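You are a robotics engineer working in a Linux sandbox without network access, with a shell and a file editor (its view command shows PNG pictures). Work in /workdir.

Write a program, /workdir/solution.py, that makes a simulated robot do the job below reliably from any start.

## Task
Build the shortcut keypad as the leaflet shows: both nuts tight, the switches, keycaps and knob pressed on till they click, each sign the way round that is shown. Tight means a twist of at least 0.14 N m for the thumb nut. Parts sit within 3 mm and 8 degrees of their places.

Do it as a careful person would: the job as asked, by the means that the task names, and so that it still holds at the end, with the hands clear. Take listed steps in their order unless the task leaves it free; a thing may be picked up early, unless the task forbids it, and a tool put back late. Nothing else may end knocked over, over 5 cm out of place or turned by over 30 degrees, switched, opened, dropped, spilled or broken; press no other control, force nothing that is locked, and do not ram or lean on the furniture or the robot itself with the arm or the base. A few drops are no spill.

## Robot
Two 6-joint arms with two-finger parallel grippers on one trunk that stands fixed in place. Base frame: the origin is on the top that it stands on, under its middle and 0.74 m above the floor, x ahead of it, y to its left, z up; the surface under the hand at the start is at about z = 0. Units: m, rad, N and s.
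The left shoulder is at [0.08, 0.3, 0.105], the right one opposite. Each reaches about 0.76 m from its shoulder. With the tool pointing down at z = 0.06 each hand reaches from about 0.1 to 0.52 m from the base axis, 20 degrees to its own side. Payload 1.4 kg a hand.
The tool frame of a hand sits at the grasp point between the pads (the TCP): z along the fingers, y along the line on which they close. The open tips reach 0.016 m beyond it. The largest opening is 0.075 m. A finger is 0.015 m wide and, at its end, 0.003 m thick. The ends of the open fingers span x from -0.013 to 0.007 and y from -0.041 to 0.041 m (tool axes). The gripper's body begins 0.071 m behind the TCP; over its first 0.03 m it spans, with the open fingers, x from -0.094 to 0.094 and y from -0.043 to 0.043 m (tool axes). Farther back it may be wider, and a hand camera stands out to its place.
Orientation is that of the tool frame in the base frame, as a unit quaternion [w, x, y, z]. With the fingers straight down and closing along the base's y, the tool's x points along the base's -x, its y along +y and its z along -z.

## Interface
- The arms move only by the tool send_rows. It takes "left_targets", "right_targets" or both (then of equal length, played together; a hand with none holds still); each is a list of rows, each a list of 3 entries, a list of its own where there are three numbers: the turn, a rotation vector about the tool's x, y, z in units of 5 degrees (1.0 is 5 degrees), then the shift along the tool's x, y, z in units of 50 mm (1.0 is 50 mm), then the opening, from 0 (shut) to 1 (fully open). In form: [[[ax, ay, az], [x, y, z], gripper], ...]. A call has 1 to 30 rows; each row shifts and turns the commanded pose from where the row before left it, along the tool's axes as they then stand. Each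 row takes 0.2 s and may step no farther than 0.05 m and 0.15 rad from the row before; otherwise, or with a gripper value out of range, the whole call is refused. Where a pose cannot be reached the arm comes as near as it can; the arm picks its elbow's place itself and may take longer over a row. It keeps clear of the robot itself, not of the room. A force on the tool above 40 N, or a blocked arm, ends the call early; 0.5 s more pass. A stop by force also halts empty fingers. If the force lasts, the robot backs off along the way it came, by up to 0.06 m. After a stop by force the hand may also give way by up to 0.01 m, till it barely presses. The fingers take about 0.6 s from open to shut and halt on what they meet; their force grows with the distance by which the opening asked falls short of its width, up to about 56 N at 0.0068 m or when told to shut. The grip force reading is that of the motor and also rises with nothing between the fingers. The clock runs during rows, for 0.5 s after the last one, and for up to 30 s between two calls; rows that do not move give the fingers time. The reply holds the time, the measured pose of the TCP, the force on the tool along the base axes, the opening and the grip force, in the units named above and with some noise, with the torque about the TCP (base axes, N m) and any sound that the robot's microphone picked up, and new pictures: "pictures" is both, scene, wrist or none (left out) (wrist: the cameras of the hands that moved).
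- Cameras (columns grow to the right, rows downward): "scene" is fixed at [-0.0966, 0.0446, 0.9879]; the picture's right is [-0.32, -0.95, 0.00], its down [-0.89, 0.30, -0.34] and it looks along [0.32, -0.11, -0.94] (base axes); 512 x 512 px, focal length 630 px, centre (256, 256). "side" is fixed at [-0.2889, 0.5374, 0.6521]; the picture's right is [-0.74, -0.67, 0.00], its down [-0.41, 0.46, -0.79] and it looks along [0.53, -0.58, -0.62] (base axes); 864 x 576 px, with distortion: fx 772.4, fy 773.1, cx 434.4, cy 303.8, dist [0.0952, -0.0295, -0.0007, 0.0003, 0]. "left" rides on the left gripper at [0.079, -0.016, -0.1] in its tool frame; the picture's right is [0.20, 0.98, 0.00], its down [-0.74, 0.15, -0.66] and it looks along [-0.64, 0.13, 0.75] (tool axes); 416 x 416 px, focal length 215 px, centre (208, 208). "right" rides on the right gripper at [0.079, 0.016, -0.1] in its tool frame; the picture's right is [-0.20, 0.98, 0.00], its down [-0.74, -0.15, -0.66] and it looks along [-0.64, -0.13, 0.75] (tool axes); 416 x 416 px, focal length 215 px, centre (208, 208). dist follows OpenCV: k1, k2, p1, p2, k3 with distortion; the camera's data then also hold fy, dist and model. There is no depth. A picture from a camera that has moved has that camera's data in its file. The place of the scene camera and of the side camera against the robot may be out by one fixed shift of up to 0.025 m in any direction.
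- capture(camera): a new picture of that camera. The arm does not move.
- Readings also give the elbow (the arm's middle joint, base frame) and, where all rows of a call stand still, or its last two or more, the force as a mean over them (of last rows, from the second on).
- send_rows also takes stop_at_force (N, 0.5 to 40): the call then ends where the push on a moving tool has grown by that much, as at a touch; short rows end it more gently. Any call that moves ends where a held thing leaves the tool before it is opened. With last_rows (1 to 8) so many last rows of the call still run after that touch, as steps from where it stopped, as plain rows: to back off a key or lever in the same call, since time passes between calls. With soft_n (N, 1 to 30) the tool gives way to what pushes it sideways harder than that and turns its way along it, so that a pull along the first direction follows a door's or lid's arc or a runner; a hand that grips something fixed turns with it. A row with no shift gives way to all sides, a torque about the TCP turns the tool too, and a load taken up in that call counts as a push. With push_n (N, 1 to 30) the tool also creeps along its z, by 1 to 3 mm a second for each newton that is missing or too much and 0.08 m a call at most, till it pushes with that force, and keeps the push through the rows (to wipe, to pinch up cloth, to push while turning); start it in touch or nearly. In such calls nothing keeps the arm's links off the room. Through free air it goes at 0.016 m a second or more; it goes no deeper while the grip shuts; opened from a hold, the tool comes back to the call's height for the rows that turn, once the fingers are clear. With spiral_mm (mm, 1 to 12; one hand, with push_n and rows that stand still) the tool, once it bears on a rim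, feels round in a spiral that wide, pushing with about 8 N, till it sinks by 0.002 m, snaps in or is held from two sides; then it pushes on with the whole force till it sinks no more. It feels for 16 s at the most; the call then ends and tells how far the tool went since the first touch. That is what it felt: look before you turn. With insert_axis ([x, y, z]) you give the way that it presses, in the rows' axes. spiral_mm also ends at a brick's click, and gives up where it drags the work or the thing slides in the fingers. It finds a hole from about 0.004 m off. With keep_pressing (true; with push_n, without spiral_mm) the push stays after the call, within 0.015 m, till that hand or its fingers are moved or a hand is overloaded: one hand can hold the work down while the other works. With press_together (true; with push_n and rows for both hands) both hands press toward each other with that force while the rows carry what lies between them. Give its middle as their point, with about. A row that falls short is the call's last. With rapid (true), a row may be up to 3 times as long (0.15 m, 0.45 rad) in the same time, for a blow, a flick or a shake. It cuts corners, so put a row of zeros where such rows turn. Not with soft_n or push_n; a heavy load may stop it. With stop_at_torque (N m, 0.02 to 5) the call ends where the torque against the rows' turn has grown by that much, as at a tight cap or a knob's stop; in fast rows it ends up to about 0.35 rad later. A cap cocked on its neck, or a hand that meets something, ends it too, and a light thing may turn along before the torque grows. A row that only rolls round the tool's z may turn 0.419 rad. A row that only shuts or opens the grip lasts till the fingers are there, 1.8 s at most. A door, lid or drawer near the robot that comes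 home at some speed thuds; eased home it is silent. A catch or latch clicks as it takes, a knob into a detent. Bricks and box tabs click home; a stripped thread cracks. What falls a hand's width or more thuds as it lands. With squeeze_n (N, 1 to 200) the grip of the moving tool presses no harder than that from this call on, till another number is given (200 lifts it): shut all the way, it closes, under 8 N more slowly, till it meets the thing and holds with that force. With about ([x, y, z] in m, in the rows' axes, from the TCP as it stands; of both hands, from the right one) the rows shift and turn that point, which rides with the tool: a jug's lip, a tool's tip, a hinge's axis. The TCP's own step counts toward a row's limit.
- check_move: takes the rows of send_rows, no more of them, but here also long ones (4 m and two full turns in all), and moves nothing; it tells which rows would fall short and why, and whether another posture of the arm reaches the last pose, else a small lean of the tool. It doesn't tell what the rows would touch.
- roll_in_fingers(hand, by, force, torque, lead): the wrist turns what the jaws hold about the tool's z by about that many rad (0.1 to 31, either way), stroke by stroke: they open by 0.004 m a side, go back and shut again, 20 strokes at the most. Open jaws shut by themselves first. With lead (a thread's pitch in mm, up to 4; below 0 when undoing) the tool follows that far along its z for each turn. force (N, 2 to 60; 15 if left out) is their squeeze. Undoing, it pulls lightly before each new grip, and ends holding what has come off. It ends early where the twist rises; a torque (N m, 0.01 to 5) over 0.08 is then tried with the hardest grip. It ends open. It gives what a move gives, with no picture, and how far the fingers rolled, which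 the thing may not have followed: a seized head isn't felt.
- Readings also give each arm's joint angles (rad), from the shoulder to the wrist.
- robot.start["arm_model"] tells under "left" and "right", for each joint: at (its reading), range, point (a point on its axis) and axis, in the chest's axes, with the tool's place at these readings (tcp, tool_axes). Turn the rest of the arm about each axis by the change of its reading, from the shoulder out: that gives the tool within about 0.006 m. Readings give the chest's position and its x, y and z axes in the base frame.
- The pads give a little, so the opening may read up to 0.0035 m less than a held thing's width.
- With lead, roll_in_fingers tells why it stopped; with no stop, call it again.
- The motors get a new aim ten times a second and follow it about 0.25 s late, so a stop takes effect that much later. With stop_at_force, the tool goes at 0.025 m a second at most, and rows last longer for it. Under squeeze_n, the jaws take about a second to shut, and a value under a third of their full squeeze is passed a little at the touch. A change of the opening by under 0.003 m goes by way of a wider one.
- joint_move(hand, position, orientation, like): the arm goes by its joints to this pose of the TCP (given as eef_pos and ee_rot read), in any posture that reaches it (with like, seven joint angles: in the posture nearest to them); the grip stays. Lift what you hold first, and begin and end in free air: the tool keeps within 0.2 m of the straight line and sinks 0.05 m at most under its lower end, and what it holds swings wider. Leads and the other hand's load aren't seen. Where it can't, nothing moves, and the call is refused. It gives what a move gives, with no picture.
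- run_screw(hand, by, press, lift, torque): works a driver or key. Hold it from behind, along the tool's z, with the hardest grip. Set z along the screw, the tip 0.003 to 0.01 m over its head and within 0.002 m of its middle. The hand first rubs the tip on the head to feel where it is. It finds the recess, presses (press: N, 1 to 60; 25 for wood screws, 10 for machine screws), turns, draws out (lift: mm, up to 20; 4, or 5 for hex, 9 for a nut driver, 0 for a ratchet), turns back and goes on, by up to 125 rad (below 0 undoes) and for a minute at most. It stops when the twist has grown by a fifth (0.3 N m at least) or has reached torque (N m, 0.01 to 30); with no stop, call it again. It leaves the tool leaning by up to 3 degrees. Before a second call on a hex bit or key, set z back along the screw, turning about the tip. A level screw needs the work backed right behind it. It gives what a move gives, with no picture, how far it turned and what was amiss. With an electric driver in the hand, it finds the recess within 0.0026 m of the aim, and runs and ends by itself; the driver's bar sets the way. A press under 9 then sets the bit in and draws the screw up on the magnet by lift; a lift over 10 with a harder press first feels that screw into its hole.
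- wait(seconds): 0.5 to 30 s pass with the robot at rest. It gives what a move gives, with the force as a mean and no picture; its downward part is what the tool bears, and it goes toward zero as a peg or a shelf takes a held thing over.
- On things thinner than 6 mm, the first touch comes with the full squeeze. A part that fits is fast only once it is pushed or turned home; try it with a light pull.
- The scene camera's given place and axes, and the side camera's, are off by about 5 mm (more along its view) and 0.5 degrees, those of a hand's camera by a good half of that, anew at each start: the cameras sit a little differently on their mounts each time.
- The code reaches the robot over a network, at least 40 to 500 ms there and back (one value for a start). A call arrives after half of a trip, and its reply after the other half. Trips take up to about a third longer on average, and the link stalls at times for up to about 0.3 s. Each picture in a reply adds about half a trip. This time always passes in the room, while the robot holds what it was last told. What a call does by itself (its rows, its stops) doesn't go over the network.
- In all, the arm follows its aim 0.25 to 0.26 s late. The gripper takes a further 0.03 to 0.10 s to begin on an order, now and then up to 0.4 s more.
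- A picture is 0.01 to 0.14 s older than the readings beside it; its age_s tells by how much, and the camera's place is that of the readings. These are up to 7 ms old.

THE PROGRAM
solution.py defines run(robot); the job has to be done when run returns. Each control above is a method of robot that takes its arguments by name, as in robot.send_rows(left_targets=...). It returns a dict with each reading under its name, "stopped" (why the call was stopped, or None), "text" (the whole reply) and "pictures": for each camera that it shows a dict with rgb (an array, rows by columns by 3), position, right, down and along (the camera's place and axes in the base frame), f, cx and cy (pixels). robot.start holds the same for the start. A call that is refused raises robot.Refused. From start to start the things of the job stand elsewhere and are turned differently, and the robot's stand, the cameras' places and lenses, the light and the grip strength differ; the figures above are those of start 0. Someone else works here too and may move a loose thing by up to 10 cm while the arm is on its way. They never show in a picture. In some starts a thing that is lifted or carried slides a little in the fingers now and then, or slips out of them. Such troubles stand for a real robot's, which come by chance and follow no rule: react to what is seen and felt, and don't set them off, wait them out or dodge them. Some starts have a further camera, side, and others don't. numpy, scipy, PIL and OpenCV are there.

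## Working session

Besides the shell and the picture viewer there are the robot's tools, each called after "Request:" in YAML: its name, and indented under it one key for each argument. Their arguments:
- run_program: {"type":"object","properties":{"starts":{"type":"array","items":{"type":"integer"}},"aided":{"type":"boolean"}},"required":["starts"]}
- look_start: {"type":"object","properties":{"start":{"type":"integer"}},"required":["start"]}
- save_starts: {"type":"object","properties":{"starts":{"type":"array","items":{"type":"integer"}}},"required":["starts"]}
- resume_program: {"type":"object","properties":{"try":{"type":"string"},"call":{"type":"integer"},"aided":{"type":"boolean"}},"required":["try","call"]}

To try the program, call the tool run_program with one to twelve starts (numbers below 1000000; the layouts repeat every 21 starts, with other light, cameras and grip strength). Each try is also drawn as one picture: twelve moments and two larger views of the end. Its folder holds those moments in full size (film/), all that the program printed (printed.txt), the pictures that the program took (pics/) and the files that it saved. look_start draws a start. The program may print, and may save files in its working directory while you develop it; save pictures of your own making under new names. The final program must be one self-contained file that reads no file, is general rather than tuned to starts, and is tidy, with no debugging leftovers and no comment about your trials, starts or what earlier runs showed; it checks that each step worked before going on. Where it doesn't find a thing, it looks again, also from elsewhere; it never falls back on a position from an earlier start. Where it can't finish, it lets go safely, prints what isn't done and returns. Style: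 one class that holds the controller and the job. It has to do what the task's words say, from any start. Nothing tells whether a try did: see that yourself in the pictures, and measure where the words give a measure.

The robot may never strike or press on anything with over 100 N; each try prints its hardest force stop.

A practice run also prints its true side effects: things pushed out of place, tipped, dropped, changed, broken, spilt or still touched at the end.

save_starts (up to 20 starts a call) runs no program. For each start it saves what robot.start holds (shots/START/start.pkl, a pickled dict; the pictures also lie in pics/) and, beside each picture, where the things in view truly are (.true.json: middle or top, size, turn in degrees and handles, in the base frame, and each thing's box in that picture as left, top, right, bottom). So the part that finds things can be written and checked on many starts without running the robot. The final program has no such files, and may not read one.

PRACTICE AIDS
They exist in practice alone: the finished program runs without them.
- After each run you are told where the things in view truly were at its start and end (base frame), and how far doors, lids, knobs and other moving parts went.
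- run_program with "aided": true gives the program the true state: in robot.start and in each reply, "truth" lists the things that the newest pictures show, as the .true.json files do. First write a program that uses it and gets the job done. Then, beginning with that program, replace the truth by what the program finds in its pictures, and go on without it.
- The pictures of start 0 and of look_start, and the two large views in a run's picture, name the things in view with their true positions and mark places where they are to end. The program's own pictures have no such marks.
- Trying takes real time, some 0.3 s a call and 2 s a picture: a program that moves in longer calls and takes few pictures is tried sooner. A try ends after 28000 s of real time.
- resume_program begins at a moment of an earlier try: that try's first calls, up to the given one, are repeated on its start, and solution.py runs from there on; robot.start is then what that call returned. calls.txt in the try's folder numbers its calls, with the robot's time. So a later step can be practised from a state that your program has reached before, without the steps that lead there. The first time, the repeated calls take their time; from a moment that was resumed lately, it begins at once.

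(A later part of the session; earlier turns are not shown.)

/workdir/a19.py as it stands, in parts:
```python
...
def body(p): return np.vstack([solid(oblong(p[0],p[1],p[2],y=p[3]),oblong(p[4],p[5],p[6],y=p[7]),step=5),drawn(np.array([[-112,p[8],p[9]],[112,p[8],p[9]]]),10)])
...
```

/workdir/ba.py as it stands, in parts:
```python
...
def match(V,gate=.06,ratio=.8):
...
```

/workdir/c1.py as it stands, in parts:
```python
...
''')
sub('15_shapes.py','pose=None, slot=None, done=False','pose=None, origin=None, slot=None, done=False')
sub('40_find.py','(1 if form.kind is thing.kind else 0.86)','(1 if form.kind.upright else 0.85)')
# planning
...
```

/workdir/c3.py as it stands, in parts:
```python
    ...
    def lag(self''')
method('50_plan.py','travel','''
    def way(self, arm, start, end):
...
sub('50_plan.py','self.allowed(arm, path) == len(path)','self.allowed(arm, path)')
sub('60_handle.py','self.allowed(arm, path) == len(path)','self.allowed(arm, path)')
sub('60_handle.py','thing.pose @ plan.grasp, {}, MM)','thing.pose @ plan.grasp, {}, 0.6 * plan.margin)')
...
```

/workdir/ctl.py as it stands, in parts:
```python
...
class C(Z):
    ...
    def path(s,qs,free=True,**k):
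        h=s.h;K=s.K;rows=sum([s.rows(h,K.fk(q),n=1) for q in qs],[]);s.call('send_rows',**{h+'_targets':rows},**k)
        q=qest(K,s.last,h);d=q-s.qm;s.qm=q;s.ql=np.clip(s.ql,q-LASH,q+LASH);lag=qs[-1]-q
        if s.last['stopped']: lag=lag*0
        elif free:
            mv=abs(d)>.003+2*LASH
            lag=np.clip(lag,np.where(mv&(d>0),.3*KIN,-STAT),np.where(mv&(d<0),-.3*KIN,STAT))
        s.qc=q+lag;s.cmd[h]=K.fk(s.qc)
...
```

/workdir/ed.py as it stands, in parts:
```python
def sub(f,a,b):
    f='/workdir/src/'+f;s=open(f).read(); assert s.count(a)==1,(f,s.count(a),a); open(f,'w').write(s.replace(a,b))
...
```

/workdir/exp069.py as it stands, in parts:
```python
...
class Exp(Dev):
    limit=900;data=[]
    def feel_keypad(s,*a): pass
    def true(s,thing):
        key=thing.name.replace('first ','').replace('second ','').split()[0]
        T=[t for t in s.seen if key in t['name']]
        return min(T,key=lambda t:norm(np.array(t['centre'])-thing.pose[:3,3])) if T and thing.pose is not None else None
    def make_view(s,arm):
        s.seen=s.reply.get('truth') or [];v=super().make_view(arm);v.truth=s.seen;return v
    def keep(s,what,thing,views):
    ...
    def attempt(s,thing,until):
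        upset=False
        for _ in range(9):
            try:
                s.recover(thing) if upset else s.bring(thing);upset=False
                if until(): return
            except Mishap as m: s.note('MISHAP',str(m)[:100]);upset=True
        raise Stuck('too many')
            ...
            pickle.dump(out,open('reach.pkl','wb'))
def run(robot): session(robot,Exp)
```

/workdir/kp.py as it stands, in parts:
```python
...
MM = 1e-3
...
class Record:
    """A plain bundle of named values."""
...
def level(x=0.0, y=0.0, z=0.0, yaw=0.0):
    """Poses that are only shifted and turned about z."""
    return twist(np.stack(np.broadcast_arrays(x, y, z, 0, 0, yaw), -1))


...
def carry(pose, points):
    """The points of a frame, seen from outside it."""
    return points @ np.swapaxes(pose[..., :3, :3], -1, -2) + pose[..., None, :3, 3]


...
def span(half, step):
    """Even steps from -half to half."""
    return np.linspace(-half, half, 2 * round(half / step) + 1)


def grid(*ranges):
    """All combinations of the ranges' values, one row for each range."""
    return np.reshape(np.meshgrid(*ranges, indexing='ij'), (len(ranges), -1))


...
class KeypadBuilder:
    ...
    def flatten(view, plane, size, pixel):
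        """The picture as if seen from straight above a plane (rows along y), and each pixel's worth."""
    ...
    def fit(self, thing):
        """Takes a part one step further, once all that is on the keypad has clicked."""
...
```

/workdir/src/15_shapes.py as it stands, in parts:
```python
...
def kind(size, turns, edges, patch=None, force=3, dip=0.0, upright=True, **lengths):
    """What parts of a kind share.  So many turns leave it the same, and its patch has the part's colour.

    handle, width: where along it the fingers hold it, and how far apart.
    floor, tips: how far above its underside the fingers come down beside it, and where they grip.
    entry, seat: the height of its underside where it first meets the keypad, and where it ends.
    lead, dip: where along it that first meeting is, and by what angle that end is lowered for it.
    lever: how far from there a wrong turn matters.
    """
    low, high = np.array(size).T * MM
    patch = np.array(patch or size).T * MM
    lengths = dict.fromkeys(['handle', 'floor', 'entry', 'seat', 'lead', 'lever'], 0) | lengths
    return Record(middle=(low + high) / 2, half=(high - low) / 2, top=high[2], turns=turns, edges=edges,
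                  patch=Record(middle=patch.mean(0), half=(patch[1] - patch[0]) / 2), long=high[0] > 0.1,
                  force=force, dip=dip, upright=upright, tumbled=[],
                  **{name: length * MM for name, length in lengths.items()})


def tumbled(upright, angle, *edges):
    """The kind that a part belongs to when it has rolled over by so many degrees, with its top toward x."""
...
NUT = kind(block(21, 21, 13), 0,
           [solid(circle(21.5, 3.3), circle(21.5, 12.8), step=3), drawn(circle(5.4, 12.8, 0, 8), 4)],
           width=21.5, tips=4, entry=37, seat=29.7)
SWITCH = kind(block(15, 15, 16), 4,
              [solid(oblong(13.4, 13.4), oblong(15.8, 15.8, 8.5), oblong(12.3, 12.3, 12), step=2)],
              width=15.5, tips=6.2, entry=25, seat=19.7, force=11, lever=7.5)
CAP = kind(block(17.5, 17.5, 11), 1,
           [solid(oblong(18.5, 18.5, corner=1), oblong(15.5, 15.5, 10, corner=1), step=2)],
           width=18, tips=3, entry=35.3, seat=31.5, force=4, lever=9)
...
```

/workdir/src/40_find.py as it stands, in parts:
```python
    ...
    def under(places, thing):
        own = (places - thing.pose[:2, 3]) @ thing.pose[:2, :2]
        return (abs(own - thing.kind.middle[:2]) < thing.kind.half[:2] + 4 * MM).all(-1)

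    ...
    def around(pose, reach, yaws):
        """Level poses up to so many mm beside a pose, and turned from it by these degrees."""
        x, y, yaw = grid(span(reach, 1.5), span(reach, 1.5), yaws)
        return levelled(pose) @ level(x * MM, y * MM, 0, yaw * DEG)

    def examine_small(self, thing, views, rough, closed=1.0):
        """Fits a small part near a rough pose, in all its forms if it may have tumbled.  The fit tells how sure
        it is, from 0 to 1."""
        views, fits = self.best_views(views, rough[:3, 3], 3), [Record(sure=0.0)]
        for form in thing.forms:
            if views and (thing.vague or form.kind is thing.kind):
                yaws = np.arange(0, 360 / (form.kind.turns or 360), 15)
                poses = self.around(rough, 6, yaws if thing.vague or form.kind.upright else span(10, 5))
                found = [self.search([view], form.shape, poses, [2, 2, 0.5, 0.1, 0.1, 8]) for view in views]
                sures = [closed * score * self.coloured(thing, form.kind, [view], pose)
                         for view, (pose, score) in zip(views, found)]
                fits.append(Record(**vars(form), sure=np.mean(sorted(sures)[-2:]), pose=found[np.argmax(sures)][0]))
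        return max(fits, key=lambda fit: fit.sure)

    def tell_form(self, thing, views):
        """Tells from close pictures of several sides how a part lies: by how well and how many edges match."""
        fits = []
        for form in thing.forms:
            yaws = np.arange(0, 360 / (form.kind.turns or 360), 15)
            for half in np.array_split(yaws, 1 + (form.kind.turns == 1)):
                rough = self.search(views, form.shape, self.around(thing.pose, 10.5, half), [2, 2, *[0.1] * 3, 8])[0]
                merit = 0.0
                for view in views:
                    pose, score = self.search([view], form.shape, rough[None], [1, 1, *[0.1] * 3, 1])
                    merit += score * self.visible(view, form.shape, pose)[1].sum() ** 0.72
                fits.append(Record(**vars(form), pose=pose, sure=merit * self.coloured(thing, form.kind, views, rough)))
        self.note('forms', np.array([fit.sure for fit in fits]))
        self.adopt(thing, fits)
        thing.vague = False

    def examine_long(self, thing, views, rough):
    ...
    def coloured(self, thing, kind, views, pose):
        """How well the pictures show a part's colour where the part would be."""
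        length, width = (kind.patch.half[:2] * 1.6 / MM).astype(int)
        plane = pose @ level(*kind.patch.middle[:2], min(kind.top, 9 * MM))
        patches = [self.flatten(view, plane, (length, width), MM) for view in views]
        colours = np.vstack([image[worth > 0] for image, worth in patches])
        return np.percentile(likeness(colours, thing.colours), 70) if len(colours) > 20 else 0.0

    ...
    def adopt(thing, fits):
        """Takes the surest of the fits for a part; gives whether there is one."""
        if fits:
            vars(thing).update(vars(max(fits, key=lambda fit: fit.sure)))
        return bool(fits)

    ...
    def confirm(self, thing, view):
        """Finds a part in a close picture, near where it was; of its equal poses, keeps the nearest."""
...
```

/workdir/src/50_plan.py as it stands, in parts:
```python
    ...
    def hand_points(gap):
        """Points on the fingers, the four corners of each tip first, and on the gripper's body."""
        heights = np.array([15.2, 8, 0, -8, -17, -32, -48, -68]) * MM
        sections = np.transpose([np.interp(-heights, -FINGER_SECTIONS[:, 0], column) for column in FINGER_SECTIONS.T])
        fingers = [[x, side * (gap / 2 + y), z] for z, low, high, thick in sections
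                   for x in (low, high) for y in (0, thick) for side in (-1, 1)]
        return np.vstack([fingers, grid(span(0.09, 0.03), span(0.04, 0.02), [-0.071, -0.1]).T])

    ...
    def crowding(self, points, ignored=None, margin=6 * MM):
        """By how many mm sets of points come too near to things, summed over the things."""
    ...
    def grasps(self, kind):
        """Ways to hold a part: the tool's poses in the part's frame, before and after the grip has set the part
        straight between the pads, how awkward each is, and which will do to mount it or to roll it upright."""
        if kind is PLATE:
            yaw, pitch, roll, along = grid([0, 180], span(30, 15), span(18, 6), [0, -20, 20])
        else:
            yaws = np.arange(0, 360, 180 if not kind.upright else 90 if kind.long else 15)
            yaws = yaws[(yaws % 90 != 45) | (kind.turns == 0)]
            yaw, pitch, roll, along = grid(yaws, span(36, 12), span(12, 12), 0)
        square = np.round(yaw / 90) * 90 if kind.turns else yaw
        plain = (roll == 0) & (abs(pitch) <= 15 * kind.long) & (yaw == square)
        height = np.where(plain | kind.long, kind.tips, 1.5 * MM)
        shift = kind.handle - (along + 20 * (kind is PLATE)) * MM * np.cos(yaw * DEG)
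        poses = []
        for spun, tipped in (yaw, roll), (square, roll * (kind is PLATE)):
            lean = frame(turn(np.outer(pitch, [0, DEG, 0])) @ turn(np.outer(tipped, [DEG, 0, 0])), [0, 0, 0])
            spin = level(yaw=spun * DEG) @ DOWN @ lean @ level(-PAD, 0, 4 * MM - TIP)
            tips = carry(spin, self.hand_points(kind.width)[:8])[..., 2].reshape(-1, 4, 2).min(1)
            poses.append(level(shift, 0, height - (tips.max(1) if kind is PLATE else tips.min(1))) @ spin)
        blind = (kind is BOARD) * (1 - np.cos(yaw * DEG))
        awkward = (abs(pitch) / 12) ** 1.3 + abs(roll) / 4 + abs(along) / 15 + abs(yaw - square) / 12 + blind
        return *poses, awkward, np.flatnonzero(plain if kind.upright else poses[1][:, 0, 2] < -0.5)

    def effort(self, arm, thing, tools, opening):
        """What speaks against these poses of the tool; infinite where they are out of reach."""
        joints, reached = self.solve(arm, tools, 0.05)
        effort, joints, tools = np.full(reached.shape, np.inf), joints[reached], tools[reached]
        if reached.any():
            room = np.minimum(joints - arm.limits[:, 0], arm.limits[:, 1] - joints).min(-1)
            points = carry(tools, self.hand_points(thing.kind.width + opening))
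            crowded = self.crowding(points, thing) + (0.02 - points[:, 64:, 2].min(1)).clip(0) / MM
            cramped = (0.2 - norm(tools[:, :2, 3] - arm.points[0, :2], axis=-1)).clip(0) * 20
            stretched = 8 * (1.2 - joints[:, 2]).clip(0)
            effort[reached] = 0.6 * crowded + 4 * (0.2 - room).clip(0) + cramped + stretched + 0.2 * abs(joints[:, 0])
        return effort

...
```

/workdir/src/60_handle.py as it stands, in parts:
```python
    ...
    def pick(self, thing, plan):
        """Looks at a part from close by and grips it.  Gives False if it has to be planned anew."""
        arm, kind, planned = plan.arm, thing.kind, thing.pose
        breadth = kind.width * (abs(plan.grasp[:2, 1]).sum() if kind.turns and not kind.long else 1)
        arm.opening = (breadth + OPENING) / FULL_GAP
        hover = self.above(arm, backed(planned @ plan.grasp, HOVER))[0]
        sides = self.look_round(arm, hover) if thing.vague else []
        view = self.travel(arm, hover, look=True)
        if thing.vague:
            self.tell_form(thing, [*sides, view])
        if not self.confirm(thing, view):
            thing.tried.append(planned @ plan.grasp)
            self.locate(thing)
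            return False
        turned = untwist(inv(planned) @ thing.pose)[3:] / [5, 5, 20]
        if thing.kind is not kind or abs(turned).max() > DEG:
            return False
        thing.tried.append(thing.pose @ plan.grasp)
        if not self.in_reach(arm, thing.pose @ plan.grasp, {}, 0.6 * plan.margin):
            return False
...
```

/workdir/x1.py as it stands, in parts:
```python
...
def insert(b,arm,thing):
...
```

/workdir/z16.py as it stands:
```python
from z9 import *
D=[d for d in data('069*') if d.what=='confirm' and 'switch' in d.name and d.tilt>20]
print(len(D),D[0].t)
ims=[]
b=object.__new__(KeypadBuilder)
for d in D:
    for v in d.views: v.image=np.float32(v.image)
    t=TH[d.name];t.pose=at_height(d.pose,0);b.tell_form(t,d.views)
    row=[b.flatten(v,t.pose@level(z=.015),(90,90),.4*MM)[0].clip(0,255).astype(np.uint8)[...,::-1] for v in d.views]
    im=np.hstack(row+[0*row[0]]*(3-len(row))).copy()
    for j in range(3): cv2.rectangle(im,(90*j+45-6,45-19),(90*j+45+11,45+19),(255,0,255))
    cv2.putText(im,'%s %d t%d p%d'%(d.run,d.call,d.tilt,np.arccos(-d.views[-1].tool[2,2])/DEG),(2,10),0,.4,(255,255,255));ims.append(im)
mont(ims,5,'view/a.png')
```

View /workdir/view/a.png

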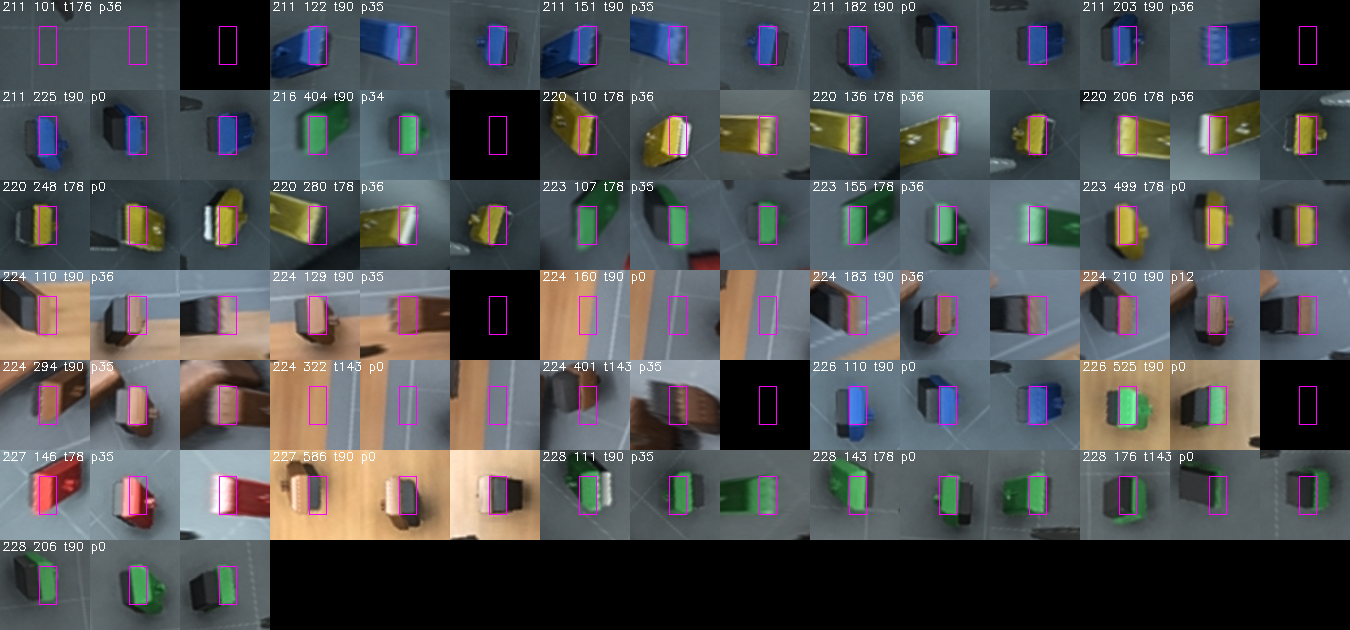

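```bash
cd /workdir; cat > e6.py <<'E'
from ed import *
sub('40_find.py',"""        self.adopt(thing, fits)
        thing.vague = False
""","""        thing.vague = not self.adopt(thing, [fit for fit in fits if fit.sure > 7])
        if thing.kind in SWITCH.tumbled:
            black, top = (np.ptp([self.flatten(view, end, (5, 12), MM)[0] for view in views], axis=-1).sum()
                          for end in thing.pose @ level([-5.5 * MM, 7.5 * MM], 0, SWITCH.width))
            thing.pose = thing.pose @ level(yaw=np.pi * (black > top))
        return not thing.vague
""")
sub('40_find.py','''        """Tells from close pictures of several sides how a part lies: by how well and how many edges match."""
''','''        """Tells from close pictures of several sides how a part lies: by how well and how many edges match, and
        by a switch's black lower half.  Gives whether the part is there."""
''')
sub('40_find.py',"""                sures = [closed * score * self.coloured(thing, form.kind, [view], pose)
                         for view, (pose, score) in zip(views, found)]
""","""                sures = [closed * score * (known or self.coloured(thing, form.kind, [view], pose))
                         for view, (pose, score) in zip(views, found)]
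""")
sub('40_find.py',"""                yaws = np.arange(0, 360 / (form.kind.turns or 360), 15)
                poses = self.around(rough, 6, yaws if thing.vague or form.kind.upright else span(10, 5))
""","""                known = not (thing.vague or form.kind.upright)
                poses = self.around(rough, 6, span(10, 5) if known else form.kind.yaws)
""")
sub('40_find.py',"""            yaws = np.arange(0, 360 / (form.kind.turns or 360), 15)
            for half in np.array_split(yaws, 1 + (form.kind.turns == 1)):
""","""            for half in np.array_split(form.kind.yaws, 1 + (form.kind.turns == 1)):
""")
sub('40_find.py',"fits.append(Record(**vars(form), sure=np.mean(sorted(sures)[-2:])","fits.append(Record(sure=np.mean(sorted(sures)[-2:])")
sub('15_shapes.py',"force=force, dip=dip, upright=upright, tumbled=[],","force=force, dip=dip, upright=upright, tumbled=[], yaws=np.arange(0, 360 / (turns or 360), 15),")
sub('60_handle.py',"""        if thing.vague:
            self.tell_form(thing, [*sides, view])
        if not self.confirm(thing, view):
""","""        if thing.vague and not self.tell_form(thing, [*sides, view]) or not self.confirm(thing, view):
""")
sub('50_plan.py',"180 if not kind.upright else 90 if kind.long else 15)","180 if kind.turns == 1 and not kind.upright else 90 if kind.long else 15)")
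sub('50_plan.py',"""        return *poses, awkward, np.flatnonzero(plain if kind.upright else poses[1][:, 0, 2] < -0.5)
""","""        rolling = (poses[1][:, 0, 2] < -0.5) & (yaw % 180 == 0)
        return *poses, awkward, np.flatnonzero(plain if kind.upright else rolling)
""")
sub('50_plan.py',"grid(span(0.09, 0.03), span(0.04, 0.02), [-0.071, -0.1]).T])","grid(span(0.104, 0.026) - 0.01, span(0.04, 0.02), [-0.071, -0.1]).T])")
sub('50_plan.py',"""            crowded = self.crowding(points, thing) + (0.02 - points[:, 64:, 2].min(1)).clip(0) / MM
""","""            body = points[:, 64:, 2] - NUT.entry * self.under(points[:, 64:, :2], self.base)
            crowded = self.crowding(points, thing) + (6 - body.min(1) / MM).clip(0)
""")
E
python e6.py; ./mk.sh; python fin.py; sed -i 's/t.pose=at_height(d.pose,0);b.tell_form/vars(t).update(vars(t.forms[0]));t.pose=at_height(d.pose,0);b.tell_form/' z16.py; python z16.py; python - <<'E'
import sys;sys.path.insert(0,'/workdir')
from dv import *
b=object.__new__(KeypadBuilder)
for k in SWITCH.tumbled[1],NUT.tumbled[1],CAP.tumbled[1]:
    be,af,aw,pl=b.grasps(k);print(len(be),pl,aw[pl],carry(be[pl],b.hand_points(.03))[:,64:,2].min(1)*1e3)
E
grep -h forms runs/069*/log.txt | python -c "
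import sys
print(sorted(max(map(float,l.split('[')[1].strip(']\n').split())) for l in sys.stdin)[:20])"
```

```text
1918 lines; long: []
unused defs ['run', '__init__', '__init__']
unused consts []
31 {'name': 'blue key switch', 'centre': [0.277, -0.141, 0.008], 'size': [0.016, 0.016, 0.016], 'yaw': 93.0, 'tilt': 176, 'foot_top_z': [0.0, 0.016]}
42 [18 19 20 21 22 23] [7.2 4.2 7.2 7.2 4.2 7.2] [ 2.5  8.9  2.5 12.8 19.2 12.8]
504 [ 18  19  20 252 253 254] [7.2 4.2 7.2 7.2 4.2 7.2] [ 3.   8.9  3.  13.3 19.2 13.3]
420 [ 18  19  20 210 211 212] [7.2 4.2 7.2 7.2 4.2 7.2] [ 2.7  8.9  2.7 13.  19.2 13. ]
[1.3, 2.6, 7.4, 7.6, 8.7, 10.1, 10.6, 11.1, 11.6, 11.6, 11.9, 11.9, 12.1, 12.4, 12.7, 13.0, 13.1, 13.6, 13.7, 13.7]
```

View /workdir/view/a.png

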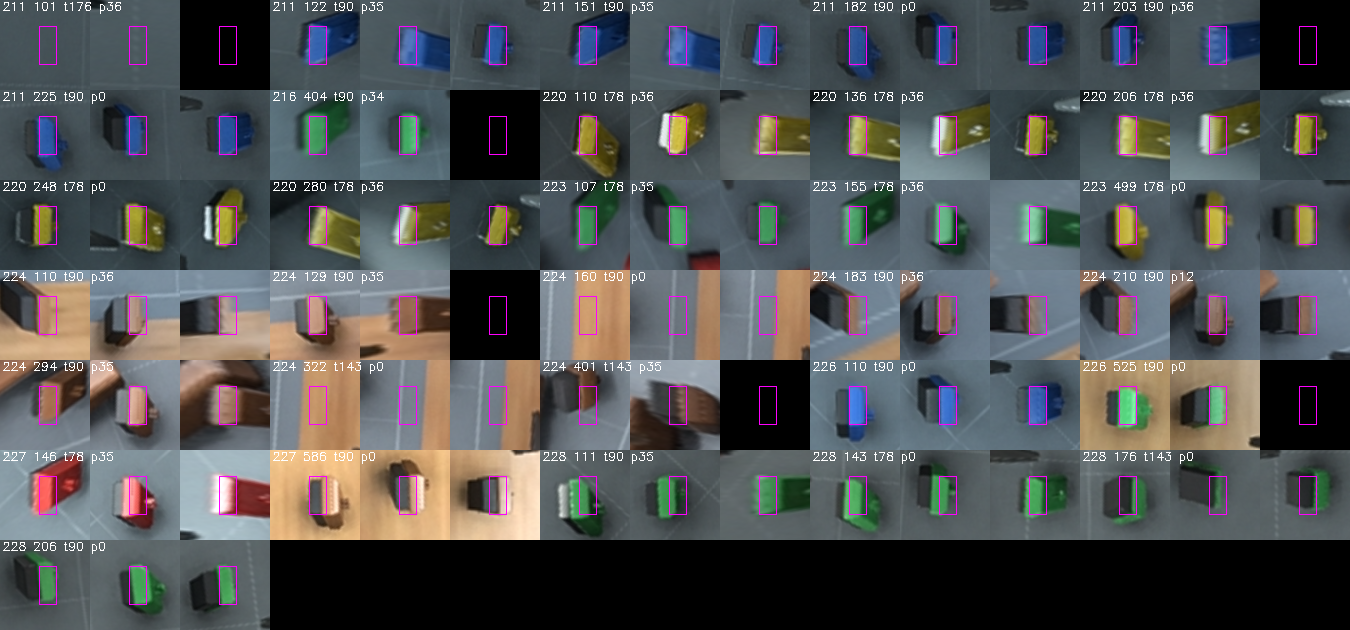

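```bash
cd /workdir; sed -e 's/session(robot,Exp)/session(robot,Exp if START in(220,224,226,227) else Dev)/' -e 's/for _ in range(9)/for _ in range(14)/' -e 's/limit=900/limit=1100/' exp069.py > exp070.py; cp exp070.py solution.py; rm -rf src_070; cp -r src src_070
```

```text
(no output)
```

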